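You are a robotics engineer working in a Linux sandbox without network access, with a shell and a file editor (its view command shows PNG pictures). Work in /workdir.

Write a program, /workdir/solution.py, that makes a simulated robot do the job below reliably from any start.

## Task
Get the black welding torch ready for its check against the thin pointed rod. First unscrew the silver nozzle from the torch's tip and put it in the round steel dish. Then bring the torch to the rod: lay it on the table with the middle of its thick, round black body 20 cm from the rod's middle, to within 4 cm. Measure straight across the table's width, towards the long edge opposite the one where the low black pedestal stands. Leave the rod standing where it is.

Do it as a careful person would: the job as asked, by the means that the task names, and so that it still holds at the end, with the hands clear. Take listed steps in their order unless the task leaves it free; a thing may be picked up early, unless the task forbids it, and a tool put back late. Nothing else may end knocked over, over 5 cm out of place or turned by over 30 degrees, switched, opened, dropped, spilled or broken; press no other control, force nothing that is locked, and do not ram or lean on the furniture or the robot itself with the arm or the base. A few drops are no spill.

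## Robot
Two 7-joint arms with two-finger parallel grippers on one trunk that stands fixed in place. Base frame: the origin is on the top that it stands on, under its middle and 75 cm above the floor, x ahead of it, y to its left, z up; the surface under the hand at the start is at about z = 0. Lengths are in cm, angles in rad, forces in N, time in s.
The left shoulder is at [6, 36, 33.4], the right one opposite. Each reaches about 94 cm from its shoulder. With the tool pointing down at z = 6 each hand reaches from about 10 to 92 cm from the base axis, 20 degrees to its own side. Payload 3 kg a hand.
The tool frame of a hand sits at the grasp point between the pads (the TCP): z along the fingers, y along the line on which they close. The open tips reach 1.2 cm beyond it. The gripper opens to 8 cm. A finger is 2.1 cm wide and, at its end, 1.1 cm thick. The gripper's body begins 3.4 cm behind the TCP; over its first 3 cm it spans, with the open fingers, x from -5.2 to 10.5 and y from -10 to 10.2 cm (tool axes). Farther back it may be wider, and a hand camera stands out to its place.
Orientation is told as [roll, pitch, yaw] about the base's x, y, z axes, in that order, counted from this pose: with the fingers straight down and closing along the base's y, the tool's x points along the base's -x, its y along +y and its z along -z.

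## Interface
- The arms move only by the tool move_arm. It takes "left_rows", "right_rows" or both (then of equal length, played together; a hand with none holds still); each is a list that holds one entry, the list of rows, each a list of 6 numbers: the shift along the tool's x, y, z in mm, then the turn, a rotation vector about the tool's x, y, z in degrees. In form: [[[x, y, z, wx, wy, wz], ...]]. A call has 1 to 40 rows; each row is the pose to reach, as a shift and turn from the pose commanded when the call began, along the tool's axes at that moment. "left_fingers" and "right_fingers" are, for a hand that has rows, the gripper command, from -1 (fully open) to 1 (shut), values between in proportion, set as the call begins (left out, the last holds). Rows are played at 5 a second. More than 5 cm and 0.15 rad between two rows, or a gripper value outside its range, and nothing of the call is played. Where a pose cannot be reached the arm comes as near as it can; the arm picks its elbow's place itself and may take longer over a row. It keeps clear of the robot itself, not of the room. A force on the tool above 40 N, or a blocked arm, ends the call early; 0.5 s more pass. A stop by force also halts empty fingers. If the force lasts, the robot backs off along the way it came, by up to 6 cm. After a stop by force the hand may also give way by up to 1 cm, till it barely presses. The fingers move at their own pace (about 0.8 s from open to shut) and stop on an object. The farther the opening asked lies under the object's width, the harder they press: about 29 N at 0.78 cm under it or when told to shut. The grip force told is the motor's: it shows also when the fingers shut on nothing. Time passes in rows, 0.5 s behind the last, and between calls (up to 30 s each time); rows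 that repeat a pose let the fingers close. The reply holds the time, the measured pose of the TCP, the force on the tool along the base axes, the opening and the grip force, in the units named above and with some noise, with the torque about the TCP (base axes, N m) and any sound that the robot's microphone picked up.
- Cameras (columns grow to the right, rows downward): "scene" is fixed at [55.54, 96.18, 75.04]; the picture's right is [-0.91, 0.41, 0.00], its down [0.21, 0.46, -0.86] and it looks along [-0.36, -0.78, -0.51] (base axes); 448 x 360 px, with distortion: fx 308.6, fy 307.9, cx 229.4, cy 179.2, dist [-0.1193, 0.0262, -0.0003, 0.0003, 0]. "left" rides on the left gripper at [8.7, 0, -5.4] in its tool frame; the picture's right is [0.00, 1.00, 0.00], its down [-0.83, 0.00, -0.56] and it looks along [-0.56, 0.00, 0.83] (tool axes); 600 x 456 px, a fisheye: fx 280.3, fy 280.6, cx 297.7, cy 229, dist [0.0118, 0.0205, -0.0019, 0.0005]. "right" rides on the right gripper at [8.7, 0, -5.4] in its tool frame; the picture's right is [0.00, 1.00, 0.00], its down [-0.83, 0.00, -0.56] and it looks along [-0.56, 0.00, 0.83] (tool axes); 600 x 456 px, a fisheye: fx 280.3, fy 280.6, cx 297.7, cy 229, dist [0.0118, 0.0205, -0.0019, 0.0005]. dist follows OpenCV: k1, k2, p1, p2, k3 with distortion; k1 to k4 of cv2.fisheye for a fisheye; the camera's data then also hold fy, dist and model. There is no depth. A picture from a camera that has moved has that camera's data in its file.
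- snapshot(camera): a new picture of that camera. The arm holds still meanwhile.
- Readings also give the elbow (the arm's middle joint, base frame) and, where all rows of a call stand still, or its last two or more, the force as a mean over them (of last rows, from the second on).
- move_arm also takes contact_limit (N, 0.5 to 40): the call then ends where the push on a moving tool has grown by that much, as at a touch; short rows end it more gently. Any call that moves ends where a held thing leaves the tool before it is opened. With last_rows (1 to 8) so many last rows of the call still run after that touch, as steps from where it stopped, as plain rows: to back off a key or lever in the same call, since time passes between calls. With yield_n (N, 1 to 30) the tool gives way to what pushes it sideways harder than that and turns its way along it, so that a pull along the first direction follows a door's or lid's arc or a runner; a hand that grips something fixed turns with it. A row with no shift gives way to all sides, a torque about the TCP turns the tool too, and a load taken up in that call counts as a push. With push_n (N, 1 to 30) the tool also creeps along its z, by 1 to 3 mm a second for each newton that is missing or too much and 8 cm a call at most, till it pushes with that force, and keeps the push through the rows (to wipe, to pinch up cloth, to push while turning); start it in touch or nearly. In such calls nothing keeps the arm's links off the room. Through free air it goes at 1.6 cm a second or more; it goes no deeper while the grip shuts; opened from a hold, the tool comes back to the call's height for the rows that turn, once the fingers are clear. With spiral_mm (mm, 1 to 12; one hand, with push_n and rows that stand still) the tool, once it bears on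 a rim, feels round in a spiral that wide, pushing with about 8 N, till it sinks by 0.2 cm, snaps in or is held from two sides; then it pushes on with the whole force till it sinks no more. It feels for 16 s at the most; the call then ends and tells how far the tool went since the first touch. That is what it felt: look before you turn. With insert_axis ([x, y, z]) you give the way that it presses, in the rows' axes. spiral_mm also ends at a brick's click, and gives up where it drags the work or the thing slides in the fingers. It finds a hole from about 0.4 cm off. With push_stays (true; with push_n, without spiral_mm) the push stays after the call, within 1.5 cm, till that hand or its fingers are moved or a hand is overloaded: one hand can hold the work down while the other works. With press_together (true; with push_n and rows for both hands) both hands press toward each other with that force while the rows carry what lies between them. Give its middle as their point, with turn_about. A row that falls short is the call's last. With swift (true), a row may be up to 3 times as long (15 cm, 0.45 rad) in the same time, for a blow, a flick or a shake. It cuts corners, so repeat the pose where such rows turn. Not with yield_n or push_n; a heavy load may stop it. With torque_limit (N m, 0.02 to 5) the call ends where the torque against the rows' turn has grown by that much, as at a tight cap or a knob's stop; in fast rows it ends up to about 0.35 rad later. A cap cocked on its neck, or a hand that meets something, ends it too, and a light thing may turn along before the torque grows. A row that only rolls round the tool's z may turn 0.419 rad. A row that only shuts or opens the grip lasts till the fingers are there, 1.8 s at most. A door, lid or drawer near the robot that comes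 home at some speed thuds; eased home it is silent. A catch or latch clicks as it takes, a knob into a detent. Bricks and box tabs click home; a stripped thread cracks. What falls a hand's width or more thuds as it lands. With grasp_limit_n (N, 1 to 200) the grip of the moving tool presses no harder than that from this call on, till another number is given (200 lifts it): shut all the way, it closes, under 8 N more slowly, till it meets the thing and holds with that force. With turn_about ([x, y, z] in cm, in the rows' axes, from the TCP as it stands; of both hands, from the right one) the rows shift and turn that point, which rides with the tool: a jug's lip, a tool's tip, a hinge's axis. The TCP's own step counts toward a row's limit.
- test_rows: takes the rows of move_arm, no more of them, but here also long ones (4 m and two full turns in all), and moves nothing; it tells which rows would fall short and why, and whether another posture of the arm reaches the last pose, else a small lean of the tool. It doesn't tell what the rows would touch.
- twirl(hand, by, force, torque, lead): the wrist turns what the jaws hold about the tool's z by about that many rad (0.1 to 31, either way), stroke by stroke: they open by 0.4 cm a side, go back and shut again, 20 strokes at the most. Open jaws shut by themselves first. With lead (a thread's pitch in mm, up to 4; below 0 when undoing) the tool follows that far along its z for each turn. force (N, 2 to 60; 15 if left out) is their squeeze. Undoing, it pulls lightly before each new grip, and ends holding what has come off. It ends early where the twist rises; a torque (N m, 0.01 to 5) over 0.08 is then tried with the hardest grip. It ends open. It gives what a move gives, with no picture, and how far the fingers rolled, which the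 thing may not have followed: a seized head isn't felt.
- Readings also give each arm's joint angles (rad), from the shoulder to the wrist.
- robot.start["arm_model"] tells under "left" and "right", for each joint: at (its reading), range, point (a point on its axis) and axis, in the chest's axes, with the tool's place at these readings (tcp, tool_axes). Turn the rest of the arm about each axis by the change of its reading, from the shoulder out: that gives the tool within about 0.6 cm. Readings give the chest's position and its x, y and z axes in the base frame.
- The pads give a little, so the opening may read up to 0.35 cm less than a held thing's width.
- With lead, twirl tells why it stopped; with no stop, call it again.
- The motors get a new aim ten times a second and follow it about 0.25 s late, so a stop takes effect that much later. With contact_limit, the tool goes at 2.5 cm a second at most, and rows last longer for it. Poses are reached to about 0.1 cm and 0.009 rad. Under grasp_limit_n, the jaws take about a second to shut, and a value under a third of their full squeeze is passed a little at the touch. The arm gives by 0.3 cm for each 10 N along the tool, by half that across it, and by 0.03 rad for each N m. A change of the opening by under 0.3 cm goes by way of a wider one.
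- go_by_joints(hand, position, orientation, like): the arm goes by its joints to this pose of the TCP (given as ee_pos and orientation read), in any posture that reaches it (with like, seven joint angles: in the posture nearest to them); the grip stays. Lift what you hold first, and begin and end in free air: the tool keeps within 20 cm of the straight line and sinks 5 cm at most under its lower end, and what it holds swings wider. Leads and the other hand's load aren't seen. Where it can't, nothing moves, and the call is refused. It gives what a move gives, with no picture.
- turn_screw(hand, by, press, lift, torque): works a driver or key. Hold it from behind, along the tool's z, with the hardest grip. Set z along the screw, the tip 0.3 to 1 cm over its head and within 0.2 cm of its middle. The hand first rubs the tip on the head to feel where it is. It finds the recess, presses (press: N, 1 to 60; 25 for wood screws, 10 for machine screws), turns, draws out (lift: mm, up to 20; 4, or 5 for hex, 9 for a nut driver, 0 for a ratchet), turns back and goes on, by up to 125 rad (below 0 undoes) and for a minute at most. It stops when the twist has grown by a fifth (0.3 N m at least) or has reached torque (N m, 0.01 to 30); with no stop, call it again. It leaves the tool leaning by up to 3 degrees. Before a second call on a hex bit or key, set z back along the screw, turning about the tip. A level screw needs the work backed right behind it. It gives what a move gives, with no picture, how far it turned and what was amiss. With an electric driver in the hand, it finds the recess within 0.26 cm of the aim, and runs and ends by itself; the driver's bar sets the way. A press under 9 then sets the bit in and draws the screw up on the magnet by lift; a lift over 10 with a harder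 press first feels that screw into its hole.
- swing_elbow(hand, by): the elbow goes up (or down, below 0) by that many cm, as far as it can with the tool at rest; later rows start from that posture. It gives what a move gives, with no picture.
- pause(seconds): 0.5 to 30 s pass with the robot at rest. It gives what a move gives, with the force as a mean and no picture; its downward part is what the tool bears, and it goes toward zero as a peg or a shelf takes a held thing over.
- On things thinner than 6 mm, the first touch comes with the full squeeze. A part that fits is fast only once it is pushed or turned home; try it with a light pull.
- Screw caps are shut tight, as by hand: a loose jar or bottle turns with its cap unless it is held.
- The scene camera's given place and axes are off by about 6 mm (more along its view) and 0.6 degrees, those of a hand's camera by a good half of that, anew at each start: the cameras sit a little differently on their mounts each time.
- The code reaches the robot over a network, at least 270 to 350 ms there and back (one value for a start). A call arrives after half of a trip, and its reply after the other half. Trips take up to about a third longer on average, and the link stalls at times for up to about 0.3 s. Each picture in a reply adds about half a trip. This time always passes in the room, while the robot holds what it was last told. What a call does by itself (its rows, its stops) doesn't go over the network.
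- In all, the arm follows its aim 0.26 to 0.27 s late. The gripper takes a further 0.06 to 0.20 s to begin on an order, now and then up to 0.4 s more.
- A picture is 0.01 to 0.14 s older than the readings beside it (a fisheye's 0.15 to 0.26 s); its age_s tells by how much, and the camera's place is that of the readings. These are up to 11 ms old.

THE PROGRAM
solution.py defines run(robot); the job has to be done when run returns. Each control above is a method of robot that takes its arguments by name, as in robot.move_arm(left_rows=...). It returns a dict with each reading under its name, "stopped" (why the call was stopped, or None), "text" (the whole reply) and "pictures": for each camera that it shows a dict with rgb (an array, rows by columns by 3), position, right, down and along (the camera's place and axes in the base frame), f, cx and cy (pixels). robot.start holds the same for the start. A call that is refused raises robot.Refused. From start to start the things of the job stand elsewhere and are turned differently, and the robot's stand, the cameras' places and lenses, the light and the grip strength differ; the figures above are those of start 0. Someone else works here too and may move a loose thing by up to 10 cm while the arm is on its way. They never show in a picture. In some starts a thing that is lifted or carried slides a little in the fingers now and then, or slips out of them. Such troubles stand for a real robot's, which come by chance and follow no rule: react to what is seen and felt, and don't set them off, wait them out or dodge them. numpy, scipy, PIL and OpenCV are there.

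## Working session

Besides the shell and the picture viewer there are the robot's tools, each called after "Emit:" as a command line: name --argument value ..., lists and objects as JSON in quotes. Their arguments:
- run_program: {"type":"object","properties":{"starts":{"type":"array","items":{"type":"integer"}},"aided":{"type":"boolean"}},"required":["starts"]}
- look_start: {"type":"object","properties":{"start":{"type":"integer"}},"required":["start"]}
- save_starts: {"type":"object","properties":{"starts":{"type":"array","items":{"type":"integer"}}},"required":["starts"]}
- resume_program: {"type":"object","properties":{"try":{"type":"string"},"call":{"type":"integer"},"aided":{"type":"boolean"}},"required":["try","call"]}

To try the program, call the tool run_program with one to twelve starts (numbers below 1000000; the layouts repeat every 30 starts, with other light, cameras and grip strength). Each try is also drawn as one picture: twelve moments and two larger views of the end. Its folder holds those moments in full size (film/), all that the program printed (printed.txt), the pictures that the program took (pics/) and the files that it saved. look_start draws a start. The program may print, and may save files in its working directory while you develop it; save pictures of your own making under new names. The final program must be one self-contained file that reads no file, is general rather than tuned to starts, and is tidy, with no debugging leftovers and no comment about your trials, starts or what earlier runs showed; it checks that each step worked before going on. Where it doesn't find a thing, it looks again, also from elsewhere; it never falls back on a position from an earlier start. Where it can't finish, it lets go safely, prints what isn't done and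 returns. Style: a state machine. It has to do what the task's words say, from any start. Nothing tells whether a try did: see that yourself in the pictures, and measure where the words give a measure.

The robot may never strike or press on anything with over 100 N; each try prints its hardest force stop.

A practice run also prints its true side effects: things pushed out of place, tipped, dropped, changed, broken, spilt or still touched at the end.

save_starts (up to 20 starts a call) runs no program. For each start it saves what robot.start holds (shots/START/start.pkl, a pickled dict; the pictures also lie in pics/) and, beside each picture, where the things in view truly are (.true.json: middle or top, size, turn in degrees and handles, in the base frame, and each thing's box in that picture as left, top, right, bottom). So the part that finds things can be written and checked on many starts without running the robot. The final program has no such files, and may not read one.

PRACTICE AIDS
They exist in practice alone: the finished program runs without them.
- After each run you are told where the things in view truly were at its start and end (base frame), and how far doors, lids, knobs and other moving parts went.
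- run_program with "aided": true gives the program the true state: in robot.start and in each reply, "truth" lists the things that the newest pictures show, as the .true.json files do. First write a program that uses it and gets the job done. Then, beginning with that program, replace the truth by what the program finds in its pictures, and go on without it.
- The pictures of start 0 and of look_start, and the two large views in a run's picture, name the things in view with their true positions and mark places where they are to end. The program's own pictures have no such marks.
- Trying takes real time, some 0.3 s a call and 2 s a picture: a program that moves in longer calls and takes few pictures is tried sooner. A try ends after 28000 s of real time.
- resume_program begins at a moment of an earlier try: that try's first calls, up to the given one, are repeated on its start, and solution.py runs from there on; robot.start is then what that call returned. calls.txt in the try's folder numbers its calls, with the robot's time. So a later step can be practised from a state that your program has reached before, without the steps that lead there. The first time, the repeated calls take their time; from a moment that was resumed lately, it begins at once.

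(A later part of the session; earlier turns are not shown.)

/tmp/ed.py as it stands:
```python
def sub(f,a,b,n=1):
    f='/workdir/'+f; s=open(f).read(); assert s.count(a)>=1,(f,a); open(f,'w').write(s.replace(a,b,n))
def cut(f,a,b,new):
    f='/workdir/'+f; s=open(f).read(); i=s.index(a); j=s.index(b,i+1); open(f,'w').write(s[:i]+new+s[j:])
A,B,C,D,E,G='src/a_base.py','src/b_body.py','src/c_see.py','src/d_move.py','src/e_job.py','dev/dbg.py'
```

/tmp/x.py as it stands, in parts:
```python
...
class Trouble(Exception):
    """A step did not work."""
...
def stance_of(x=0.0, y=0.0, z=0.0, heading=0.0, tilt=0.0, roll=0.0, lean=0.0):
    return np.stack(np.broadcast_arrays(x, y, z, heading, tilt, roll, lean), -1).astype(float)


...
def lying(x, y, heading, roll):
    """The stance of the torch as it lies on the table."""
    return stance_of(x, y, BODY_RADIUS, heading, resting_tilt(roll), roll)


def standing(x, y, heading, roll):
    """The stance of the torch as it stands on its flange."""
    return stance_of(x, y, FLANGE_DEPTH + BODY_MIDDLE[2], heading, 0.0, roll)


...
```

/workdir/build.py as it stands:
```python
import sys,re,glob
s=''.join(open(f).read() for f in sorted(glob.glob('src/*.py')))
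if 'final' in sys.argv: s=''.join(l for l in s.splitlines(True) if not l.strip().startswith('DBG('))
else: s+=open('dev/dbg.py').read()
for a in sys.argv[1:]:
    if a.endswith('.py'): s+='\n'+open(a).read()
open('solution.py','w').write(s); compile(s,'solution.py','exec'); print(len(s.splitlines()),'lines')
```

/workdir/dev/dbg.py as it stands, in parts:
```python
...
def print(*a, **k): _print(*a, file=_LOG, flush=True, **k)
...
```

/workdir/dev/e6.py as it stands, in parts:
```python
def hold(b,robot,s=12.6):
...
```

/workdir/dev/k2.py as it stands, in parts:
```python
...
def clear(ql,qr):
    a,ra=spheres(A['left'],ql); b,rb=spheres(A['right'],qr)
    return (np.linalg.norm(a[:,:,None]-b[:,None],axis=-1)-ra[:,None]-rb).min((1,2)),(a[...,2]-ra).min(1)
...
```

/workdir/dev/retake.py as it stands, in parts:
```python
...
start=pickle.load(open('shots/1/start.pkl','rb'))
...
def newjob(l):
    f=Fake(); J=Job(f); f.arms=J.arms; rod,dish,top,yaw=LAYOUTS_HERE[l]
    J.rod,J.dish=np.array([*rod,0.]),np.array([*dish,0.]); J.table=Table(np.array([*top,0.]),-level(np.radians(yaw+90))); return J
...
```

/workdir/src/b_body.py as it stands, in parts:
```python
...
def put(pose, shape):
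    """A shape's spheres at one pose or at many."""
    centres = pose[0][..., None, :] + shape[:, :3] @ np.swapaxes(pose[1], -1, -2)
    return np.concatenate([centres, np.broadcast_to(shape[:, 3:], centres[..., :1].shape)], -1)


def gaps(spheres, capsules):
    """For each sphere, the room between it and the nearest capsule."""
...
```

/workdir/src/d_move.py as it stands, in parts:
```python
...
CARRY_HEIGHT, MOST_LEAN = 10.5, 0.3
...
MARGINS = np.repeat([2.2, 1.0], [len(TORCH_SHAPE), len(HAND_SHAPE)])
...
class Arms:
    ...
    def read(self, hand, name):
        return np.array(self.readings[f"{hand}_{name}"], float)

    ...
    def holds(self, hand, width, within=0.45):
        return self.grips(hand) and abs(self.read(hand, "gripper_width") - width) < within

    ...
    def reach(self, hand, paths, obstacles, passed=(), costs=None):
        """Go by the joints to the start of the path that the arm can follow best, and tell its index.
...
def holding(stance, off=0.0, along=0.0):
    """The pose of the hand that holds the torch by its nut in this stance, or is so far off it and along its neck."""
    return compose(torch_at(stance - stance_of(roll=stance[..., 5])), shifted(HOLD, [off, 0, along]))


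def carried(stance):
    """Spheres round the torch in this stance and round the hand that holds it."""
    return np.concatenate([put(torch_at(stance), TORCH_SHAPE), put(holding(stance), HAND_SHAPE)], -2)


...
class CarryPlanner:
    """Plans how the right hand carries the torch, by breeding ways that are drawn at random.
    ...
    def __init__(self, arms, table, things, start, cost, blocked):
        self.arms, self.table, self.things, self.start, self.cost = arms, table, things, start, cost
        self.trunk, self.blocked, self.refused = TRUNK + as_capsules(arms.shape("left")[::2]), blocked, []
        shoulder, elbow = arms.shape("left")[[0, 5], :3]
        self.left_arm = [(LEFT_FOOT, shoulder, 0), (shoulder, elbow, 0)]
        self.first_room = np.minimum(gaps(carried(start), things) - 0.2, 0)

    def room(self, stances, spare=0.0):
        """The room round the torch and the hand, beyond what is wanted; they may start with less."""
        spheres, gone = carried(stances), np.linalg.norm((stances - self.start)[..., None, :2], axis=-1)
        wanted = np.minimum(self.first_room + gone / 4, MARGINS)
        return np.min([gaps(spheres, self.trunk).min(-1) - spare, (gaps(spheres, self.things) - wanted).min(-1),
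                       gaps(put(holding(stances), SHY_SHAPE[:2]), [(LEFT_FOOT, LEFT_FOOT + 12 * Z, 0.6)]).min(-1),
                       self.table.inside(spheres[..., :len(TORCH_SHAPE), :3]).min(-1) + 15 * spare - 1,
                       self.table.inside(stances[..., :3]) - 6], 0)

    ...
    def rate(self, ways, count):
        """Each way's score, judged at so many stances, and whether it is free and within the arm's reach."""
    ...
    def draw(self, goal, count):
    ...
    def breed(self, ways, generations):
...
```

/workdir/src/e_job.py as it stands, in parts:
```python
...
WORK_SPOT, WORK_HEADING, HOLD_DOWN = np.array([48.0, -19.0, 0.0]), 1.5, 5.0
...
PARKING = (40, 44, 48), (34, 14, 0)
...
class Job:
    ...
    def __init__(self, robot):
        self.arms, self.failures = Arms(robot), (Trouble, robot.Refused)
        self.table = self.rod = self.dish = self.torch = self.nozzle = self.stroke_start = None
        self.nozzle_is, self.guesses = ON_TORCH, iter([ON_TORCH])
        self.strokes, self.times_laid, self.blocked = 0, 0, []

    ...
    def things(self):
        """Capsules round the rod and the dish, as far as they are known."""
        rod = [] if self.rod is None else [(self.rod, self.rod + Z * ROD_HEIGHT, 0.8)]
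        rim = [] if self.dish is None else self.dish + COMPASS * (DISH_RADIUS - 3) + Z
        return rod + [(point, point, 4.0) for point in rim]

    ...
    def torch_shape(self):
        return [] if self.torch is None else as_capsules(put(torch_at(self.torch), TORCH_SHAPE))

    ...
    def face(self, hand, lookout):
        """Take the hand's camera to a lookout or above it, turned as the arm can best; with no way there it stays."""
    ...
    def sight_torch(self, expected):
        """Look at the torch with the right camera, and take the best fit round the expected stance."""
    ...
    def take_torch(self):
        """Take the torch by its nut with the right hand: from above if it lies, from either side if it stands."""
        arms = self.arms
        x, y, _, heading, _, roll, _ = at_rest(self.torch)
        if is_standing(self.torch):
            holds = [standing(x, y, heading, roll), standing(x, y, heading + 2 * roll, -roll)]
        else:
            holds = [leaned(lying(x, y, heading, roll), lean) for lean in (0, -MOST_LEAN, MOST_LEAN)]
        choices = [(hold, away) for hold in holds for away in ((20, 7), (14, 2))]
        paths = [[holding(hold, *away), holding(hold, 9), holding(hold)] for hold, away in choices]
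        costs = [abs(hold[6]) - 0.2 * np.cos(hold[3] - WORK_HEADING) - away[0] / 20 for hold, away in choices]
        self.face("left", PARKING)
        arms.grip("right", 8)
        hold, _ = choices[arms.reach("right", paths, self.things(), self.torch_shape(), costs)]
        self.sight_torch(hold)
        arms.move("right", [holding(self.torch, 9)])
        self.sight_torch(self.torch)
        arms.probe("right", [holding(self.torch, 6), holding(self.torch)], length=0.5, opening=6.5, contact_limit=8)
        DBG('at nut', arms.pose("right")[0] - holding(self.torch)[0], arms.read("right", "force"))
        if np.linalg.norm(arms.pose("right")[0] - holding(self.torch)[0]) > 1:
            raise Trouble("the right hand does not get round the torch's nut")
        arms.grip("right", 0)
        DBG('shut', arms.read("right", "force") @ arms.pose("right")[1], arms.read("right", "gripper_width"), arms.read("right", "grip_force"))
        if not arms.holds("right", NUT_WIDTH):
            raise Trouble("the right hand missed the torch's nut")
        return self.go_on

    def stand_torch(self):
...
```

```bash
cd /workdir && cat dev/x_relay.py; grep -n "== check" runs/091_start652/log.txt runs/091_start643/log.txt runs/091_start635/log.txt; grep -n "== lay_torch\|== survey" runs/091_start652/log.txt runs/091_start643/log.txt; python3 build.py dev/x_relay.py
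```

```text
GOOD_ENOUGH = 0
runs/091_start652/log.txt:120:== check call 138 t 335.3
runs/091_start643/log.txt:126:== check call 143 t 342.2
runs/091_start635/log.txt:128:== check call 146 t 350.7
runs/091_start652/log.txt:6:== survey call 0 t 0.0
runs/091_start652/log.txt:103:== survey call 120 t 266.8
runs/091_start652/log.txt:108:== lay_torch call 125 t 273.3
runs/091_start643/log.txt:7:== survey call 0 t 0.0
runs/091_start643/log.txt:109:== survey call 126 t 280.9
runs/091_start643/log.txt:114:== lay_torch call 131 t 287.4
runs/091_start643/log.txt:131:== survey call 146 t 342.2
1432 lines
```

Emit:
run_program --starts '[562,532,553,575]' --aided true

```text
start 562: the program ran to its end; ended at 514 s after 230 calls; force stops 0; side effects: none; picture: runs/092_start562/film.png
truly, at the start (base frame, cm): welding torch middle [46.9, -21.4, 3.9], turned -19.0 degrees; gas nozzle middle [42.4, -5.9, 1.1], turned -19.0 degrees; steel parts dish middle [43.8, 23.9, 2.1], turned 155.0 degrees; welding table top top [25.0, 15.0, 0.0], turned -90.0 degrees; contact tip middle [44.9, 26.2, 1.7], turned -115.0 degrees; contact tip middle [44.1, 24.6, 1.7], turned -110.0 degrees; contact tip middle [43.4, 23.1, 1.7], turned -105.0 degrees; contact tip middle [42.7, 21.5, 1.7], turned -100.0 degrees
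truly, at the end (base frame, cm): welding torch middle [10.4, 10.5, 3.8], turned -117.0 degrees; gas nozzle middle [46.8, 23.2, 2.4], turned -25.0 degrees; steel parts dish middle [43.8, 23.9, 2.1], turned 155.0 degrees; welding table top top [25.0, 15.0, 0.0], turned -90.0 degrees; thin pointed rod middle [22.6, 10.4, 6.9], turned -78.0 degrees; contact tip middle [42.7, 21.5, 1.7], turned -100.0 degrees; contact tip middle [43.4, 23.1, 1.7], turned -105.0 degrees; contact tip middle [44.1, 24.6, 1.7], turned -110.0 degrees; contact tip middle [44.9, 26.2, 1.7], turned -115.0 degrees
    check [ 1.37 11.77  4.9   0.24  1.75  1.46  0.  ] [22.57 10.35  0.  ] 1.89
Trouble: the right arm fell short of its way
Trouble: the right arm fell short of its way
Trouble: the right arm fell short of its way
Trouble: the right arm fell short of its way

start 532: the program ran to its end; ended at 400 s after 161 calls; force stops 0; side effects: none; picture: runs/092_start532/film.png
truly, at the start (base frame, cm): welding torch middle [46.9, -21.4, 3.9], turned -19.0 degrees; gas nozzle middle [42.4, -5.9, 1.1], turned -19.0 degrees; steel parts dish middle [43.8, 23.9, 2.1], turned 155.0 degrees; welding table top top [25.0, 15.0, 0.0], turned -90.0 degrees; contact tip middle [42.7, 21.5, 1.7], turned -100.0 degrees; contact tip middle [43.4, 23.1, 1.7], turned -105.0 degrees; contact tip middle [44.1, 24.6, 1.7], turned -110.0 degrees; contact tip middle [44.9, 26.2, 1.7], turned -115.0 degrees
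truly, at the end (base frame, cm): welding torch middle [10.2, 4.7, 3.8], turned -149.0 degrees; gas nozzle middle [46.7, 22.8, 2.4], turned -25.0 degrees; steel parts dish middle [43.8, 23.9, 2.1], turned 155.0 degrees; welding table top top [25.0, 15.0, 0.0], turned -90.0 degrees; thin pointed rod middle [22.6, 10.4, 6.9], turned -78.0 degrees; contact tip middle [44.9, 26.2, 1.7], turned -115.0 degrees; contact tip middle [44.1, 24.6, 1.7], turned -110.0 degrees; contact tip middle [43.4, 23.1, 1.7], turned -105.0 degrees; contact tip middle [42.7, 21.5, 1.7], turned -100.0 degrees
    check [ 2.92  9.72  4.9  -0.14  1.71  1.62  0.  ] [22.35 10.33  0.  ] inf
    check [ 3.21 10.55  4.9  -0.32  1.78  1.34  0.  ] [22.35 10.35  0.  ] 0.76

start 553: the program ran to its end; ended at 420 s after 177 calls; force stops 0; side effects: none; picture: runs/092_start553/film.png
truly, at the start (base frame, cm): welding torch middle [51.9, -21.4, 3.9], turned -19.0 degrees; gas nozzle middle [47.4, -5.9, 1.1], turned -19.0 degrees; steel parts dish middle [54.0, 33.3, 2.1], turned -44.0 degrees; welding table top top [30.0, 15.0, 0.0], turned -90.0 degrees; contact tip middle [52.3, 31.5, 1.7], turned 46.0 degrees; contact tip middle [53.4, 32.7, 1.7], turned 51.0 degrees; contact tip middle [54.6, 34.0, 1.7], turned 56.0 degrees; contact tip middle [55.8, 35.2, 1.7], turned 61.0 degrees; thin pointed rod middle [32.4, 22.0, 6.9], turned -78.0 degrees
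truly, at the end (base frame, cm): welding torch middle [20.9, 16.1, 3.8], turned -136.0 degrees; gas nozzle middle [56.7, 31.8, 2.4], turned -45.0 degrees; steel parts dish middle [54.0, 33.3, 2.1], turned -44.0 degrees; welding table top top [30.0, 15.0, 0.0], turned -90.0 degrees; thin pointed rod middle [32.4, 22.0, 6.9], turned -78.0 degrees; contact tip middle [52.3, 31.5, 1.7], turned 46.0 degrees; contact tip middle [53.4, 32.7, 1.7], turned 51.0 degrees; contact tip middle [54.6, 34.0, 1.7], turned 56.0 degrees; contact tip middle [55.8, 35.2, 1.7], turned 61.0 degrees
    check [12.36 20.01  4.9  -0.16  1.74  1.52  0.  ] [32.5  21.96  0.  ] 1.97
    check [13.1  20.16  4.9  -0.02  1.71  1.62  0.  ] [32.46 21.96  0.  ] 1.87

start 575: the program ran to its end; ended at 496 s after 200 calls; force stops 0; side effects: none; picture: runs/092_start575/film.png
truly, at the start (base frame, cm): welding torch middle [51.9, -21.4, 3.9], turned -19.0 degrees; gas nozzle middle [47.4, -5.9, 1.1], turned -19.0 degrees; steel parts dish middle [57.5, 8.6, 2.1], turned -80.0 degrees; welding table top top [30.0, 15.0, 0.0], turned -90.0 degrees; contact tip middle [55.0, 8.2, 1.7], turned 10.0 degrees; contact tip middle [56.7, 8.5, 1.7], turned 15.0 degrees; contact tip middle [58.4, 8.8, 1.7], turned 20.0 degrees; contact tip middle [60.1, 9.1, 1.7], turned 25.0 degrees; thin pointed rod middle [29.7, 2.1, 6.9], turned -78.0 degrees
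truly, at the end (base frame, cm): welding torch middle [13.4, -4.9, 3.8], turned 169.0 degrees; gas nozzle middle [58.3, 5.6, 2.4], turned -80.0 degrees; steel parts dish middle [57.5, 8.6, 2.1], turned -80.0 degrees; welding table top top [30.0, 15.0, 0.0], turned -90.0 degrees
Trouble: the right arm fell short of its way
Trouble: there is no free way for the torch
Trouble: the right arm finds no free way
Trouble: the right arm finds no free way
```

```bash
cd /workdir && sed -n '/== lay_torch/,$p' runs/092_start575/log.txt | cut -c1-230 | grep -v "  fit\|table " | head -70; echo; sed -n '/== lay_torch/,$p' runs/092_start562/log.txt | cut -c1-230 | grep -v "  fit\|table " | head -60
```

```text
== lay_torch call 132 t 282.3
    reach left 6 margin 0.91 room 19.0 [-0.14  0.24  0.33  1.48  0.1   1.96  0.19] [-0.27 -0.04  0.03  1.97  0.27  2.04 -0.43]
    carry [[36.5, 11.7, 16.0, 3.4, 0.6], [37.1, 35.0, 12.9, 4.4, 1.2], [15.3, 17.0, 16.3, 4.9, 1.8]] [12.02  2.93  4.9   5.1   1.76  1.42 -0.01] score -12.24 139
    test right hand wou (row 23: the arm would meet the other arm; short by 0.6 cm and 1.658 r
    carry [[36.5, 9.7, 16.1, 3.5, 0.4], [38.0, 26.9, 11.9, 4.4, 0.8], [15.9, 13.9, 15.6, 4.9, 1.8]] [12.02  2.91  4.9   5.1   1.75  1.42  0.02] score -13.08 119
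    test right hand wou (row 25: the arm would meet the other arm; short by 0.6 cm and 1.257 r
    carry [[37.5, 9.7, 22.1, 3.5, 0.3], [36.6, 19.1, 19.8, 4.0, 1.3], [15.2, 14.6, 15.4, 4.9, 1.8]] [11.9   3.07  4.9   5.09  1.78  1.42 -0.07] score -13.47 102
    test right hand wou (row 31: joint 2, 7 at its end (1 is at the shoulder); short by 0.8 cm
    carry [[38.8, 9.1, 19.5, 3.2, 0.4], [35.4, 19.1, 16.5, 4.0, 1.3], [14.0, 17.4, 16.7, 5.0, 1.8]] [11.92  3.25  4.9   5.06  1.78  1.42 -0.09] score -15.83 146
    test right hand wou (row 30: joint 2, 7 at its end (1 is at the shoulder); short by 0.7 cm
    carry [[39.8, 6.4, 20.7, 2.9, 0.3], [26.9, 22.4, 19.0, 4.3, 1.5], [21.7, 8.3, 20.5, 4.9, 1.8]] [12.17  3.1   4.9   5.1   1.78  1.42 -0.19] score -15.24 198
    test right hand wou (row 33: joint 2, 7 at its end (1 is at the shoulder); short by 0.7 cm
    carry [[40.6, 6.7, 15.0, 3.7, 0.0], [32.8, 18.9, 24.5, 3.9, 1.4], [17.9, 10.0, 20.2, 5.1, 1.8]] [12.07  2.79  4.9   5.09  1.76  1.42  0.  ] score -16.96 192
    test right hand wou (row 29: joint 2, 7 at its end (1 is at the shoulder); short by 0.5 cm
    carry [[42.1, 4.1, 20.0, 4.3, 0.0], [33.7, 25.7, 21.9, 4.0, 1.3], [24.7, 8.1, 17.0, 4.5, 1.8]] [12.    3.07  4.9   5.1   1.77  1.42 -0.03] score -17.47 186
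    test right hand wou (row 35: the arm would meet the robot's body; short by 0.9 cm and 1.97
    carry [[34.5, -19.3, 12.7, 0.0, 1.2], [27.1, -12.5, 10.5, -0.1, 1.7], [17.0, 4.4, 8.4, -1.3, 1.8]] [11.74  3.92  4.9  -1.07  1.75  1.42  0.03] score -14.47 91
    test every row is i h
    lifted [  0.2   0.1 -13. ] [-0.   -0.04  0.02] 3.65
    carried [  0.1   0.9 -12.9] [-0.01 -0.7  -0.05] 3.65
    stop 145 move_arm stopped in row 21 (right hand): the force on the tool changed by as much as was asked; the
    touched [-0.02  0.04  0.04] [ -0.2  -0.8 -12.2] 3.65
      bear [ -0.2  -0.8 -12.2] [14.86 -1.73  3.75]
    back off right [0.1, 0.1, 0.2, 0.4]
    test every row is i h
Trouble: the right arm fell short of its way
== recover call 150 t 358.1
    back off right [0.0, 0.0, 0.0, 0.0]
    test right hand wou (row 1: joint 4 at its end (1 is at the shoulder); short by 11.9 cm an
    test right hand wou (row 1: joint 4 at its end (1 is at the shoulder); short by 12.0 cm an
    test every row is i h
== survey call 155 t 367.2
    reach left 6 margin 0.48 room 16.2 [-0.39 -0.04  0.14  1.97  0.27  2.04 -0.44] [-0.32 -0.65  0.57  2.4   0.49  1.55  0.03]
      TRUE welding torch [13.3 -5.   3.8] 169.0 92
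    reach right 6 margin 0.47 room 7.1 [-1.54  0.58  2.62  2.94  0.91  0.38  1.35] [-1.53  1.03  2.23  2.41 -0.48  1.54  1.03]
    reach left 6 margin 1.16 room 17.3 [-0.32 -0.65  0.57  2.4   0.48  1.55  0.03] [-0.33  0.27  0.56  1.48  0.06  1.96  0.23]
    reach right 6 margin 1.15 room 17.2 [-1.53  1.03  2.23  2.41 -0.48  1.54  1.03] [-0.83  0.53  1.28  1.48 -0.19  1.98  0.47]
      rolls [0.49 0.32 0.25 0.39 0.3  0.24]
== take_torch call 164 t 379.2
    reach left 6 margin 0.91 room 19.0 [-0.33  0.27  0.55  1.48  0.06  1.96  0.23] [-0.62 -0.05  0.38  1.97  0.28  2.04 -0.45]
    reach right 2 margin 0.13 room 0.0 [-0.82  0.51  1.26  1.48 -0.17  1.97  0.46] [-0.49 -0.56  1.09  2.72  1.18  1.5   0.92]
    sight [12.03  4.12  4.9   5.23  1.76  1.72 -0.3 ] 0.65 moved [ 0.09  0.33  0.   -0.  ]
    sight [12.02  4.21  4.9   5.23  1.76  1.72 -0.3 ] 0.59 moved [-0.01  0.09  0.    0.  ]
    at nut [ 0.07 -0.06  0.02] [ 0.6  0.2 -0.5]
    shut [-1.71 -1.77 -0.74] 3.64 24.8
== lay_torch call 172 t 403.3
    carry [[21.4, -0.3, 10.5, 5.1, 1.0], [13.7, 8.5, 11.7, 4.9, 1.4], [21.4, 0.7, 8.4, 5.1, 1.8]] [11.31  2.99  4.9   5.1   1.76  1.72 -0.3 ] score -17.5 0
    carry [[21.4, -0.3, 10.5, 5.0, 1.0], [8.5, 5.7, 25.0, 5.2, 1.5], [21.4, 2.6, 8.5, 5.2, 1.7]] [11.46  3.1   4.9   5.14  1.7   1.72 -0.04] score -20.16 0
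    carry [[20.4, 1.6, 10.5, 5.0, 1.5], [16.4, 5.7, 10.8, 4.9, 1.3], [21.6, 0.8, 8.6, 5.0, 1.8]] [11.15  2.86  4.9   5.09  1.76  1.72 -0.3 ] score -22.54 0
    carry [[7.1, 14.6, 18.7, 5.1, 1.6], [19.8, 8.2, 24.1, 5.0, 1.5], [20.2, 4.2, 11.3, 5.0, 1.7]] [11.8   2.86  4.9   4.87  1.72  1.72 -0.14] score -24.36 0
    carry [[17.0, 2.0, 11.4, 5.2, 1.7], [15.5, 6.9, 18.9, 5.0, 1.2], [20.2, 2.1, 8.4, 5.2, 1.7]] [11.61  3.25  4.9   5.24  1.67  1.72  0.07] score -22.94 0
    carry [[20.7, 2.0, 12.5, 5.1, 1.7], [17.0, 5.5, 18.6, 4.8, 1.3], [20.2, 3.3, 8.6, 5.2, 1.6]] [11.61  3.06  4.9   5.16  1.63  1.72  0.29] score -24.51 0
    carry [[13.4, 14.6, 20.6, 5.1, 1.5], [15.7, 7.8, 20.4, 5.2, 1.7], [21.4, 3.1, 8.4, 5.0, 1.7]] [11.63  3.04  4.9   4.81  1.7   1.72 -0.02] score -25.44 0
    carry [[15.1, 13.0, 14.7, 4.9, 1.3], [16.2, 7.2, 18.7, 5.5, 1.2], [10.1, 11.4, 11.2, 5.4, 1.7]] [10.9   4.41  4.9   5.49  1.69  1.72  0.01] score -24.13 0
    carry [[17.1, 19.3, 17.6, 4.7, 1.3], [21.0, 11.3, 22.2, 4.2, 1.7], [17.0, -4.0, 10.0, 4.1, 1.6]] [11.25  1.59  4.9   4.5   1.63  1.72  0.27] score -26.55 0
    carry [[13.1, 12.9, 17.4, 5.3, 1.4], [23.2, 11.1, 22.3, 4.1, 1.7], [15.8, -4.1, 9.2, 4.0, 1.7]] [11.49  1.94  4.9   4.5   1.66  1.72  0.14] score -29.22 0
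    carry [[11.5, 13.5, 20.3, 5.0, 1.5], [23.0, 11.4, 18.9, 4.2, 1.7], [15.8, -4.1, 8.4, 4.0, 1.7]] [11.26  1.8   4.9   4.51  1.68  1.72  0.05] score -32.58 0
    carry [[7.2, 11.6, 18.5, 5.2, 1.4], [21.8, 11.1, 19.7, 4.1, 1.7], [16.2, -4.1, 10.2, 4.0, 1.6]] [11.99  0.95  4.9   4.44  1.63  1.72  0.28] score -35.31 0
    carry [[13.7, 13.9, 23.5, 5.2, 1.5], [22.3, 13.2, 22.4, 4.5, 1.6], [16.8, -3.8, 10.3, 4.0, 1.7]] [11.03  1.21  4.9   4.39  1.67  1.72  0.07] score -37.68 0
    carry [[11.5, 13.9, 22.0, 5.2, 1.4], [22.3, 13.8, 22.4, 4.4, 1.6], [17.5, -3.7, 9.8, 4.0, 1.7]] [11.36  1.88  4.9   4.51  1.65  1.72  0.17] score -38.9 0
    carry [[3.6, 20.1, 22.7, 6.0, 1.6], [22.8, -9.9, 18.5, 8.3, 1.1], [19.2, 1.7, 20.1, 8.7, 1.7]] [11.02  3.25  4.9   8.61  1.69  1.72  0.02] score -25.15 0
    carry [[5.2, 19.7, 21.4, 5.9, 1.5], [17.1, 11.1, 11.7, 6.6, 0.3], [21.5, 7.3, 10.9, 8.0, 1.6]] [11.45  2.01  4.9   7.87  1.63  1.72  0.3 ] score -26.49 0
    carry [[2.6, 19.8, 20.3, 6.0, 1.6], [23.5, -10.9, 18.8, 8.4, 1.5], [18.9, 1.7, 18.7, 8.7, 1.7]] [10.79  3.63  4.9   8.58  1.72  1.72 -0.11] score -26.3 0
    carry [[2.6, 19.9, 19.8, 6.0, 1.6], [23.9, -10.9, 17.9, 8.5, 1.5], [19.0, 1.7, 18.7, 8.7, 1.7]] [10.66  3.63  4.9   8.59  1.72  1.72 -0.12] score -28.58 0
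    carry [[3.5, 19.2, 21.3, 6.1, 1.6], [18.2, 8.5, 10.5, 5.9, 0.2], [20.8, 9.5, 9.0, 7.9, 1.6]] [11.69  1.32  4.9   7.77  1.63  1.72  0.3 ] score -29.01 0
    carry [[2.1, 18.3, 18.2, 6.1, 1.4], [25.2, -10.9, 21.8, 8.4, 1.4], [17.1, 2.6, 19.4, 8.8, 1.7]] [11.28  3.27  4.9   8.71  1.66  1.72  0.16] score -30.83 0
    carry [[3.9, 19.7, 22.0, 5.9, 1.6], [15.5, 11.9, 14.4, 6.1, 0.0], [20.2, 10.8, 8.4, 7.7, 1.6]] [11.35  1.41  4.9   7.89  1.63  1.72  0.29] score -30.77 0
    carry [[9.7, 14.6, 13.0, 5.2, 1.7], [14.4, 12.5, 20.4, 4.5, 1.7], [13.6, 6.7, 8.4, 5.1, 1.7]] [11.23  3.38  4.9   5.23  1.72  1.72 -0.1 ] score -19.25 0
    carry [[13.2, 13.6, 11.9, 4.7, 1.6], [16.9, 18.7, 24.3, 4.6, 1.7], [14.5, 3.3, 8.4, 5.3, 1.7]] [11.59  3.09  4.9   5.13  1.7   1.72 -0.02] score -21.65 0
    carry [[9.7, 13.8, 17.3, 5.4, 1.7], [15.6, 14.9, 20.8, 4.4, 1.7], [14.3, 6.2, 8.4, 5.0, 1.7]] [11.49  3.25  4.9   5.1   1.75  1.72 -0.24] score -23.39 0

== lay_torch call 142 t 312.1
    reach left 6 margin 0.91 room 19.0 [-0.46  0.3   0.72  1.48  0.02  1.96  0.27] [-0.58 -0.04  0.34  1.97  0.28  2.04 -0.44]
    carry [[56.2, -20.4, 20.3, 1.7, 0.9], [28.5, -0.6, 21.3, 0.6, 1.4], [4.9, 16.7, 22.3, -0.1, 1.8]] [ 1.82 11.8   4.9   0.25  1.75  1.42  0.04] score -9.43 62
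    test every row is i h
    lifted [ -0.5  -0.1 -12.1] [0.01 0.04 0.  ] 3.62
    carried [  1.    0.1 -13.2] [ 0.01 -0.84 -0.  ] 3.59
    stop 149 move_arm stopped in row 21 (right hand): the force on the tool changed by as much as was asked; the
    touched [0.13 0.04 1.  ] [ -1.    0.6 -10.3] 3.59
      bear [ -1.    0.6 -10.3] [ 8.24 13.45  4.71]
      bear [ 1.9  0.  -3.4] [ 8.28 13.49  4.62]
    back off right [2.2, 0.6, 0.3, 12.8]
    test right hand wou (row 1: the arm would meet the other arm; short by 1.2 cm and 0.0 rad;
    test right hand wou (row 2: the arm would meet the other arm; short by 0.5 cm and 0.0 rad;
    test every row is i h
== check call 157 t 373.2
      TRUE welding torch [10.4 10.5  3.8] -117.0 92
    sight [ 1.37 11.77  4.9   0.24  1.75  1.46  0.  ] 0.62 moved [-0.45 -0.03  0.   -0.01]
    check [ 1.37 11.77  4.9   0.24  1.75  1.46  0.  ] [22.57 10.35  0.  ] 1.89
== take_torch call 160 t 373.2
    reach right 0 margin 0.71 room 1.7 [0.39 0.43 0.85 2.01 0.33 1.25 0.83] [0.42 0.47 0.81 1.94 0.29 1.3  0.87]
    sight [ 1.34 11.69  4.9   0.25  1.75  1.46  0.  ] 0.6 moved [-0.03 -0.07  0.    0.01]
    sight [ 1.64 11.68  4.9   0.34  1.75  1.46  0.  ] 0.41 moved [ 0.3  -0.02  0.    0.1 ]
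Trouble: the right arm fell short of its way
== recover call 166 t 384.6
    back off right [4.3, 1.5, 1.1, 45.5]
    test right hand wou (row 1: the arm would meet the other arm; short by 2.1 cm and 0.0 rad;
    test right hand wou (row 1: the arm would meet the other arm; short by 1.1 cm and 0.0 rad;
    test every row is i h
== survey call 171 t 395.3
    no way [0.73 0.73 0.73] [4.73 7.08 7.09] [-2.32 -2.22 -1.15]
    reach right 6 margin 0.49 room 7.5 [0.49 0.52 0.78 1.88 0.24 1.35 0.85] [-0.57 -0.77  0.74  2.39  0.6   1.63 -0.1 ]
    reach left 6 margin 1.16 room 19.0 [-0.62 -0.04  0.37  1.97  0.28  2.04 -0.44] [-0.17  0.25  0.36  1.47  0.09  1.96  0.2 ]
    reach right 6 margin 1.17 room 15.5 [-0.53 -0.75  0.71  2.39  0.59  1.62 -0.08] [-0.35  0.27  0.57  1.48  0.05  1.96  0.24]
      rolls [0.44 0.26 0.23 0.36 0.21 0.21]
== take_torch call 179 t 405.5
    reach left 6 margin 0.91 room 19.0 [-0.2   0.26  0.41  1.48  0.09  1.96  0.21] [-0.38 -0.04  0.14  1.97  0.27  2.04 -0.44]
    reach right 0 margin 0.72 room 1.5 [-0.31  0.27  0.54  1.48  0.06  1.96  0.23] [0.4  0.49 0.83 1.94 0.27 1.3  0.88]
    sight [ 1.52 12.21  4.9   0.3   1.76  1.42  0.  ] 0.43 moved [0.07 0.5  0.   0.06]
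    sight [ 1.39 11.81  4.9   0.33  1.76  1.42  0.  ] 0.42 moved [-0.13 -0.4   0.    0.03]
Trouble: the right arm fell short of its way
== recover call 186 t 425.1
    back off right [6.5, 1.9, 1.5, 60.6]
    test right hand wou (row 1: the arm would meet the other arm; short by 1.4 cm and 0.0 rad;
    test right hand wou (row 2: the arm would meet the other arm; short by 1.2 cm and 0.0 rad;
    test every row is i h
== survey call 191 t 436.2
    no way [0.73 0.73 0.73] [7.23 7.23 9.52] [-2.71 -2.45 -1.92]
    reach right 6 margin 0.47 room 7.5 [0.49 0.52 0.79 1.88 0.24 1.35 0.85] [-0.29 -0.64  0.55  2.41  0.47  1.53  0.04]
    reach left 6 margin 1.16 room 19.0 [-0.46 -0.04  0.22  1.97  0.28  2.04 -0.44] [-0.15  0.25  0.34  1.47  0.1   1.96  0.2 ]
    reach right 6 margin 1.16 room 17.3 [-0.32 -0.65  0.57  2.41  0.48  1.54  0.03] [-0.12  0.25  0.31  1.48  0.1   1.96  0.19]
      rolls [0.45 0.27 0.23 0.36 0.22 0.2 ]
== take_torch call 199 t 446.4
    reach left 6 margin 0.91 room 19.0 [-0.19  0.26  0.39  1.48  0.09  1.96  0.2 ] [-0.39 -0.04  0.15  1.97  0.27  2.04 -0.44]
    reach right 0 margin 0.72 room 1.5 [-0.14  0.25  0.32  1.48  0.1   1.96  0.19] [0.55 0.43 0.66 1.93 0.35 1.33 0.81]
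    sight [ 1.51 11.85  4.9   0.32  1.76  1.42  0.  ] 0.4 moved [0.09 0.15 0.   0.08]
    sight [ 1.45 11.85  4.9   0.33  1.76  1.42  0.  ] 0.39 moved [-0.05 -0.    0.    0.01]
Trouble: the right arm fell short of its way
== recover call 206 t 465.6
    back off right [4.0, 1.4, 1.4, 51.0]
    test right hand wou (row 2: the arm would meet the other arm; short by 1.3 cm and 0.0 rad;
```

```bash
cd /workdir && cat > /tmp/e3.py <<'EOF'
exec(open('/tmp/ed.py').read())
sub(D,'''        self.first_room = np.minimum(gaps(carried(start), things) - 0.2, 0)
''','''        lift = carried(np.linspace(start, start + stance_of(z=max(CARRY_HEIGHT - start[2], 0)), 5))
        self.first_rooms = [gaps(lift, capsules).min(0) - 0.2 for capsules in (self.trunk, things)]
''')
cut(D,'''        """The room round the torch and the hand, beyond what''',"                       gaps(put(holding(stances), SHY",'''        """The room round the torch and the hand, beyond what is wanted; near the start, what they have there will do."""
        spheres, gone = carried(stances), np.linalg.norm((stances - self.start)[..., None, :2], axis=-1)
        from_trunk, from_things = (np.minimum(first + gone / 4, wanted)
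                                   for first, wanted in zip(self.first_rooms, (np.expand_dims(spare, -1), MARGINS)))
        return np.min([(gaps(spheres, self.trunk) - from_trunk).min(-1), (gaps(spheres, self.things) - from_things).min(-1),
''')
sub(E,'''        costs = [abs(hold[6]) - 0.2 * np.cos(hold[3] - WORK_HEADING) - away[0] / 20 for hold, away in choices]
''','''        costs = [abs(hold[6]) - 0.2 * np.cos(hold[3] - WORK_HEADING) - away[0] / 20
                 + 0.4 * self.failed_holds.count(k // 2) for k, (hold, away) in enumerate(choices)]
''')
sub(E,'''        hold, _ = choices[arms.reach("right", paths, self.things(), self.torch_shape(), costs)]
        self.sight_torch(hold)
''','''        chosen = arms.reach("right", paths, self.things(), self.torch_shape(), costs) // 2
        self.failed_holds.append(chosen)
        self.sight_torch(holds[chosen])
''')
sub(E,'''            raise Trouble("the right hand missed the torch's nut")
''','''            raise Trouble("the right hand missed the torch's nut")
        self.failed_holds.clear()
''')
sub(E,"self.strokes, self.times_laid, self.blocked = 0, 0, []","self.strokes, self.times_laid, self.blocked, self.failed_holds = 0, 0, [], []")
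EOF
python3 /tmp/e3.py; cat > dev/p12.py <<'EOF'
exec(open('dev/retake.py').read().split("def drops")[0])
def one(l,seed,g1,g2):
    J=newjob(l); rng=np.random.default_rng(seed); J.arms.rng=rng; J.rod=J.rod+np.r_[rng.normal(size=2)*0.2,0]
    J.torch=standing(48,-19,1.5,1.42); J.face('left',PARKING)
    J.arms.reach('right',[[holding(J.torch)]],[])
    goal=lying(*J.goal()[:2],0,1.42); t=time.time()
    P=CarryPlanner(J.arms,J.table,J.things(),J.torch,lambda e: np.polyval([0.03,0.3,0],((e-goal)[:,:2]**2).sum(1)),[])
    ways=P.breed(P.draw(goal,1500),g1); out=[]
    for k in range(4):
        ways=P.breed(ways,g2); s,good=P.rate(ways,100); w=ways[s.argmax()]
        out.append('%.1f/%.1f h%.1f'%(s.max(),np.linalg.norm((w[-1]-goal)[:2]),w[-1,3]))
    print(l,seed,*out,'%ds'%(time.time()-t),flush=True,sep=' | ')
for l in map(int,sys.argv[2:]):
    for seed in range(int(sys.argv[1])): one(l,seed,16,7)
EOF
export OMP_NUM_THREADS=1 OPENBLAS_NUM_THREADS=1; (timeout 560 python3 dev/p12.py 8 5 > /tmp/pa.txt 2>&1 & timeout 560 python3 dev/p12.py 4 22 13 > /tmp/pb.txt 2>&1; wait); cat /tmp/pa.txt /tmp/pb.txt
```

```text
5 | 0 | -11.1/2.2 h-1.3 | -10.8/2.2 h-1.2 | -10.7/2.2 h-1.2 | -10.5/2.2 h-1.2 | 23s
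5 | 1 | -10.9/2.2 h-1.1 | -10.8/2.3 h-1.1 | -10.7/2.2 h-1.1 | -10.7/2.2 h-1.1 | 22s
5 | 2 | -11.7/2.2 h-1.3 | -11.4/2.2 h-1.3 | -11.1/2.1 h-1.3 | -10.9/2.1 h-1.2 | 21s
5 | 3 | -10.8/2.2 h-1.3 | -10.7/2.1 h-1.3 | -10.6/2.2 h-1.3 | -10.5/2.1 h-1.3 | 19s
5 | 4 | -11.1/2.4 h-1.1 | -11.1/2.4 h-1.1 | -11.1/2.4 h-1.1 | -11.1/2.4 h-1.1 | 21s
5 | 5 | -12.3/2.5 h-1.2 | -11.9/2.4 h-1.2 | -13.2/2.5 h-1.3 | -13.2/2.3 h-1.2 | 19s
5 | 6 | -10.1/2.2 h-1.1 | -10.0/2.1 h-1.0 | -9.8/2.0 h-1.0 | -9.8/2.2 h-1.0 | 20s
5 | 7 | -11.2/2.3 h-1.3 | -10.6/2.1 h-1.2 | -10.5/2.1 h-1.2 | -10.4/2.1 h-1.2 | 20s
22 | 0 | -9.1/0.3 h-0.3 | -9.1/0.3 h-0.3 | -9.0/0.3 h-0.2 | -8.9/0.3 h-0.3 | 23s
22 | 1 | -9.7/0.2 h-0.2 | -9.2/0.2 h-0.2 | -8.5/0.2 h-0.2 | -8.4/0.1 h-0.2 | 20s
22 | 2 | -11.0/0.8 h-0.2 | -10.9/0.3 h-0.2 | -10.7/0.2 h-0.2 | -10.5/0.7 h-0.2 | 22s
22 | 3 | -8.7/0.5 h-0.3 | -8.2/0.5 h-0.3 | -8.2/0.5 h-0.3 | -8.1/0.5 h-0.3 | 19s
13 | 0 | -8.6/2.1 h-0.1 | -8.6/2.2 h-0.1 | -8.5/2.2 h-0.1 | -8.7/2.1 h-0.1 | 22s
13 | 1 | -10.2/2.4 h4.0 | -10.1/2.5 h4.0 | -9.6/2.2 h4.0 | -9.6/2.2 h4.0 | 22s
13 | 2 | -8.4/2.2 h-0.1 | -8.3/2.2 h-0.1 | -8.3/2.1 h-0.1 | -8.3/2.1 h-0.1 | 21s
13 | 3 | -7.7/1.9 h-0.2 | -7.7/1.8 h-0.2 | -7.7/1.9 h-0.2 | -7.6/1.8 h-0.2 | 19s
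```

```bash
cd /workdir && python3 build.py dev/x_relay.py; grep -n "== check\|== recover" runs/092_start562/log.txt runs/092_start575/log.txt | head -4
```

```text
1437 lines
runs/092_start562/log.txt:137:== check call 157 t 373.2
runs/092_start562/log.txt:147:== recover call 166 t 384.6
runs/092_start562/log.txt:167:== recover call 186 t 425.1
runs/092_start562/log.txt:187:== recover call 206 t 465.6
```

Emit:
run_program --starts '[562,575,605]' --aided true

```text
start 562: the program ran to its end; ended at 405 s after 169 calls; force stops 0; side effects: none; picture: runs/093_start562/film.png
truly, at the start (base frame, cm): welding torch middle [46.9, -21.4, 3.9], turned -19.0 degrees; gas nozzle middle [42.4, -5.9, 1.1], turned -19.0 degrees; steel parts dish middle [43.8, 23.9, 2.1], turned 155.0 degrees; welding table top top [25.0, 15.0, 0.0], turned -90.0 degrees; contact tip middle [44.9, 26.2, 1.7], turned -115.0 degrees; contact tip middle [44.1, 24.6, 1.7], turned -110.0 degrees; contact tip middle [43.4, 23.1, 1.7], turned -105.0 degrees; contact tip middle [42.7, 21.5, 1.7], turned -100.0 degrees
truly, at the end (base frame, cm): welding torch middle [10.7, 5.1, 3.8], turned -143.0 degrees; gas nozzle middle [46.9, 22.8, 2.4], turned -24.0 degrees; steel parts dish middle [43.8, 23.9, 2.1], turned 155.0 degrees; welding table top top [25.0, 15.0, 0.0], turned -90.0 degrees; thin pointed rod middle [22.6, 10.4, 6.9], turned -78.0 degrees; contact tip middle [42.7, 21.5, 1.7], turned -100.0 degrees; contact tip middle [43.5, 23.1, 1.7], turned -105.0 degrees; contact tip middle [44.9, 26.2, 1.7], turned -115.0 degrees; contact tip middle [44.0, 24.7, 1.7], turned -110.0 degrees
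    check [ 3.17 10.88  4.9  -0.2   1.73  1.55  0.  ] [22.41 10.23  0.  ] 0.97
    check [ 3.19 10.03  4.9  -0.15  1.73  1.55  0.  ] [22.44 10.26  0.  ] 0.75

start 575: the program ran to its end; ended at 386 s after 164 calls; force stops 0; side effects: none; picture: runs/093_start575/film.png
truly, at the start (base frame, cm): welding torch middle [51.9, -21.4, 3.9], turned -19.0 degrees; gas nozzle middle [47.4, -5.9, 1.1], turned -19.0 degrees; steel parts dish middle [57.5, 8.6, 2.1], turned -80.0 degrees; welding table top top [30.0, 15.0, 0.0], turned -90.0 degrees; contact tip middle [55.0, 8.2, 1.7], turned 10.0 degrees; contact tip middle [56.7, 8.5, 1.7], turned 15.0 degrees; contact tip middle [58.4, 8.8, 1.7], turned 20.0 degrees; contact tip middle [60.1, 9.1, 1.7], turned 25.0 degrees; thin pointed rod middle [29.7, 2.1, 6.9], turned -78.0 degrees
truly, at the end (base frame, cm): welding torch middle [10.0, -5.7, 3.2], turned 154.0 degrees; gas nozzle middle [58.3, 5.5, 2.4], turned -80.0 degrees; steel parts dish middle [57.5, 8.6, 2.1], turned -80.0 degrees; welding table top top [30.0, 15.0, 0.0], turned -90.0 degrees; thin pointed rod middle [29.7, 2.1, 6.9], turned -78.0 degrees
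    check [11.62  2.96  4.9  -1.3   1.78  1.3   0.  ] [29.56  2.25  0.  ] 2.29
    check [11.01  3.48  4.9  -1.29  1.72  1.6   0.  ] [29.56  2.28  0.  ] 2.06

start 605: the program ran to its end; ended at 454 s after 205 calls; force stops 4, the hardest at 40 N; side effects: none; picture: runs/093_start605/film.png
truly, at the start (base frame, cm): welding torch middle [51.9, -21.4, 3.9], turned -19.0 degrees; gas nozzle middle [47.4, -5.9, 1.1], turned -19.0 degrees; steel parts dish middle [57.5, 8.6, 2.1], turned -80.0 degrees; welding table top top [30.0, 15.0, 0.0], turned -90.0 degrees; contact tip middle [58.4, 8.8, 1.7], turned 20.0 degrees; contact tip middle [56.7, 8.5, 1.7], turned 15.0 degrees; contact tip middle [60.1, 9.1, 1.7], turned 25.0 degrees; contact tip middle [55.0, 8.2, 1.7], turned 10.0 degrees; thin pointed rod middle [29.7, 2.1, 6.9], turned -78.0 degrees
truly, at the end (base frame, cm): welding torch middle [11.6, -6.4, 3.8], turned 159.0 degrees; gas nozzle middle [58.5, 5.7, 2.4], turned -80.0 degrees; steel parts dish middle [57.5, 8.6, 2.1], turned -80.0 degrees; welding table top top [30.0, 15.0, 0.0], turned -90.0 degrees
    check [12.05  2.91  4.9  -1.23  1.76  1.41  0.  ] [29.76  2.43  0.  ] 2.55
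Trouble: the right arm finds no free way
Trouble: the right arm finds no free way
Trouble: the right arm finds no free way
Trouble: the right arm finds no free way
```

```bash
cd /workdir && sed -n '/== lay_torch/,$p' runs/093_start605/log.txt | cut -c1-200 | grep -v "  fit\|table " | head -60; echo; sed -n '/== lay_torch/,$p' runs/093_start575/log.txt | cut -c1-200 | grep  "touched\|bear\|stop"
```

```text
== lay_torch call 148 t 310.9
    reach left 6 margin 0.91 room 19.0 [-0.12  0.25  0.31  1.48  0.1   1.97  0.19] [-0.4  -0.04  0.16  1.97  0.27  2.04 -0.44]
    carry [[52.4, -23.7, 10.5, 1.0, 0.3], [30.0, -18.1, 10.5, 0.3, 1.7], [19.2, 3.1, 8.4, -1.1, 1.8]] [11.88  3.03  4.9  -1.23  1.76  1.42 -0.01] score -11.15 168
    test every row is i h
    lifted [ -0.6   0.6 -12. ] [ 0.   -0.02  0.01] 3.62
    carried [  0.8  -1.  -12.3] [-0.01 -0.68  0.01] 3.61
    stop 154 move_arm stopped in row 35 (right hand): the force on the tool passed its limit at 40 N (the readin
    touched [ 0.11  0.12 -0.12] [  0.3   0.3 -12. ] 3.66
      bear [  0.3   0.3 -12. ] [14.16 -2.95  3.52]
    stop 155 move_arm stopped in row 2 (right hand): the force on the tool passed its limit at 40 N (the reading
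      bear [  1.    0.1 -12.4] [14.18 -2.99  3.47]
    stop 156 move_arm stopped in row 2 (right hand): the force on the tool passed its limit at 40 N (the reading
      bear [ -1.    0.4 -12.1] [14.22 -3.05  3.54]
    stop 157 move_arm stopped in row 2 (right hand): the force on the tool passed its limit at 40 N (the reading
      bear [  0.2   0.  -12.7] [14.2  -3.16  3.46]
      bear [ 1.  -1.2  3.9] [14.22 -3.2   3.44]
      bear [ 0.1  0.6 -5.1] [14.22 -3.2   3.44]
    back off right [0.1, 0.1, 0.2, 0.4]
    test right hand wou (row 1: the arm would meet the robot's body; short by 5.9 cm and 0.0 r
    test every row is i h
== check call 165 t 369.8
      TRUE welding torch [11.6 -6.4  3.8] 159.0 92
    sight [12.05  2.91  4.9  -1.23  1.76  1.41  0.  ] 0.59 moved [ 0.17 -0.12  0.    0.  ]
    check [12.05  2.91  4.9  -1.23  1.76  1.41  0.  ] [29.76  2.43  0.  ] 2.55
== take_torch call 168 t 369.8
    no way [0.01 0.02 0.06] [3.69 3.69 4.57] [-0.17  0.12  0.24]
Trouble: the right arm finds no free way
== recover call 169 t 373.9
== survey call 170 t 376.4
    reach left 6 margin 0.47 room 17.1 [-0.38 -0.04  0.13  1.97  0.27  2.04 -0.44] [-0.23 -0.62  0.5   2.41  0.44  1.52  0.07]
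    reach right 6 margin 0.49 room 2.2 [-0.98  0.94  2.13  2.86  2.32 -0.35 -0.05] [-0.54 -0.76  0.72  2.39  0.59  1.63 -0.09]
    reach left 6 margin 1.16 room 17.3 [-0.24 -0.63  0.51  2.41  0.45  1.52  0.07] [-0.19  0.25  0.39  1.48  0.09  1.97  0.2 ]
    reach right 6 margin 1.16 room 15.4 [-0.53 -0.75  0.72  2.39  0.59  1.63 -0.08] [-0.38  0.28  0.61  1.48  0.05  1.96  0.24]
      rolls [0.47 0.34 0.27 0.37 0.33 0.27]
== take_torch call 179 t 389.9
    reach left 6 margin 0.91 room 19.0 [-0.17  0.25  0.37  1.48  0.09  1.97  0.2 ] [-0.46 -0.04  0.22  1.97  0.27  2.04 -0.44]
    no way [-0.03 -0.03 -0.02] [4.76 4.88 6.6 ] [-0.34 -0.27 -0.23]
Trouble: the right arm finds no free way
== recover call 181 t 400.7
== survey call 182 t 403.1
    reach left 6 margin 0.47 room 17.1 [-0.43 -0.04  0.18  1.97  0.27  2.04 -0.44] [-0.28 -0.64  0.54  2.41  0.47  1.53  0.05]
    reach right 6 margin 0.49 room 12.6 [-0.37  0.27  0.61  1.48  0.05  1.96  0.24] [-0.62 -0.81  0.77  2.39  0.63  1.67 -0.14]
    reach left 6 margin 1.16 room 17.3 [-0.24 -0.62  0.51  2.4   0.45  1.53  0.06] [-0.12  0.25  0.31  1.48  0.1   1.97  0.19]
    reach right 6 margin 1.16 room 14.7 [-0.56 -0.77  0.73  2.39  0.6   1.64 -0.1 ] [-0.23  0.25  0.44  1.48  0.08  1.96  0.21]
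      rolls [0.46 0.32 0.28 0.36 0.31 0.28]
== take_torch call 191 t 415.4
    reach left 6 margin 0.91 room 19.0 [-0.11  0.25  0.3   1.48  0.1   1.97  0.19] [-0.26 -0.04  0.02  1.97  0.27  2.04 -0.43]
    no way [-0.02 -0.02 -0.02] [5.24 5.46 6.29] [-0.19 -0.19 -0.19]
Trouble: the right arm finds no free way
== recover call 193 t 427.0
== survey call 194 t 429.4
    reach left 6 margin 0.47 room 17.0 [-0.36 -0.04  0.12  1.97  0.27  2.04 -0.43] [-0.21 -0.62  0.49  2.41  0.44  1.52  0.08]
    reach right 6 margin 0.50 room 11.5 [-0.25  0.25  0.46  1.49  0.08  1.96  0.21] [-0.66 -0.84  0.79  2.38  0.66  1.69 -0.16]
    reach left 6 margin 1.16 room 17.2 [-0.18 -0.61  0.47  2.41  0.43  1.5   0.09] [-0.13  0.25  0.32  1.48  0.1   1.97  0.19]
    reach right 6 margin 1.17 room 11.6 [-0.69 -0.85  0.81  2.38  0.67  1.71 -0.18] [-0.46  0.29  0.71  1.48  0.03  1.96  0.26]
      rolls [0.47 0.32 0.27 0.37 0.31 0.28]
== take_torch call 203 t 442.9
    reach left 6 margin 0.91 room 19.0 [-0.11  0.24  0.3   1.48  0.1   1.97  0.19] [-0.38 -0.04  0.14  1.97  0.27  2.04 -0.44]
    no way [-0.02 -0.02 -0.02] [3.86 3.86 5.38] [-0.19 -0.17 -0.16]
Trouble: the right arm finds no free way

    stop 130 move_arm stopped in row 31 (right hand): the force on the tool changed by as much as was asked; the
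    touched [ 0.17 -0.1   0.  ] [ -0.1   0.1 -11.2] 3.66
      bear [ -0.1   0.1 -11.2] [13.55 -3.27  3.54]
      bear [-2.6  2.   2.3] [13.62 -3.28  3.44]
    stop 146 move_arm stopped in row 20 (right hand): the force on the tool changed by as much as was asked; the
    stop 151 move_arm stopped in row 38 (right hand): the force on the tool changed by as much as was asked; the
    touched [0.1  0.03 0.06] [  0.4   0.2 -12.2] 3.63
      bear [  0.4   0.2 -12.2] [13.05 -2.88  3.99]
      bear [-1.2 -5.2  5.1] [13.08 -2.88  3.91]
      bear [ 1.2 -4.1 -5.1] [13.06 -2.87  3.92]
      bear [ 0.4 -0.6  1.8] [13.07 -2.87  3.91]
      bear [ 1.5 -2.  -5.8] [13.03 -2.87  3.92]
```

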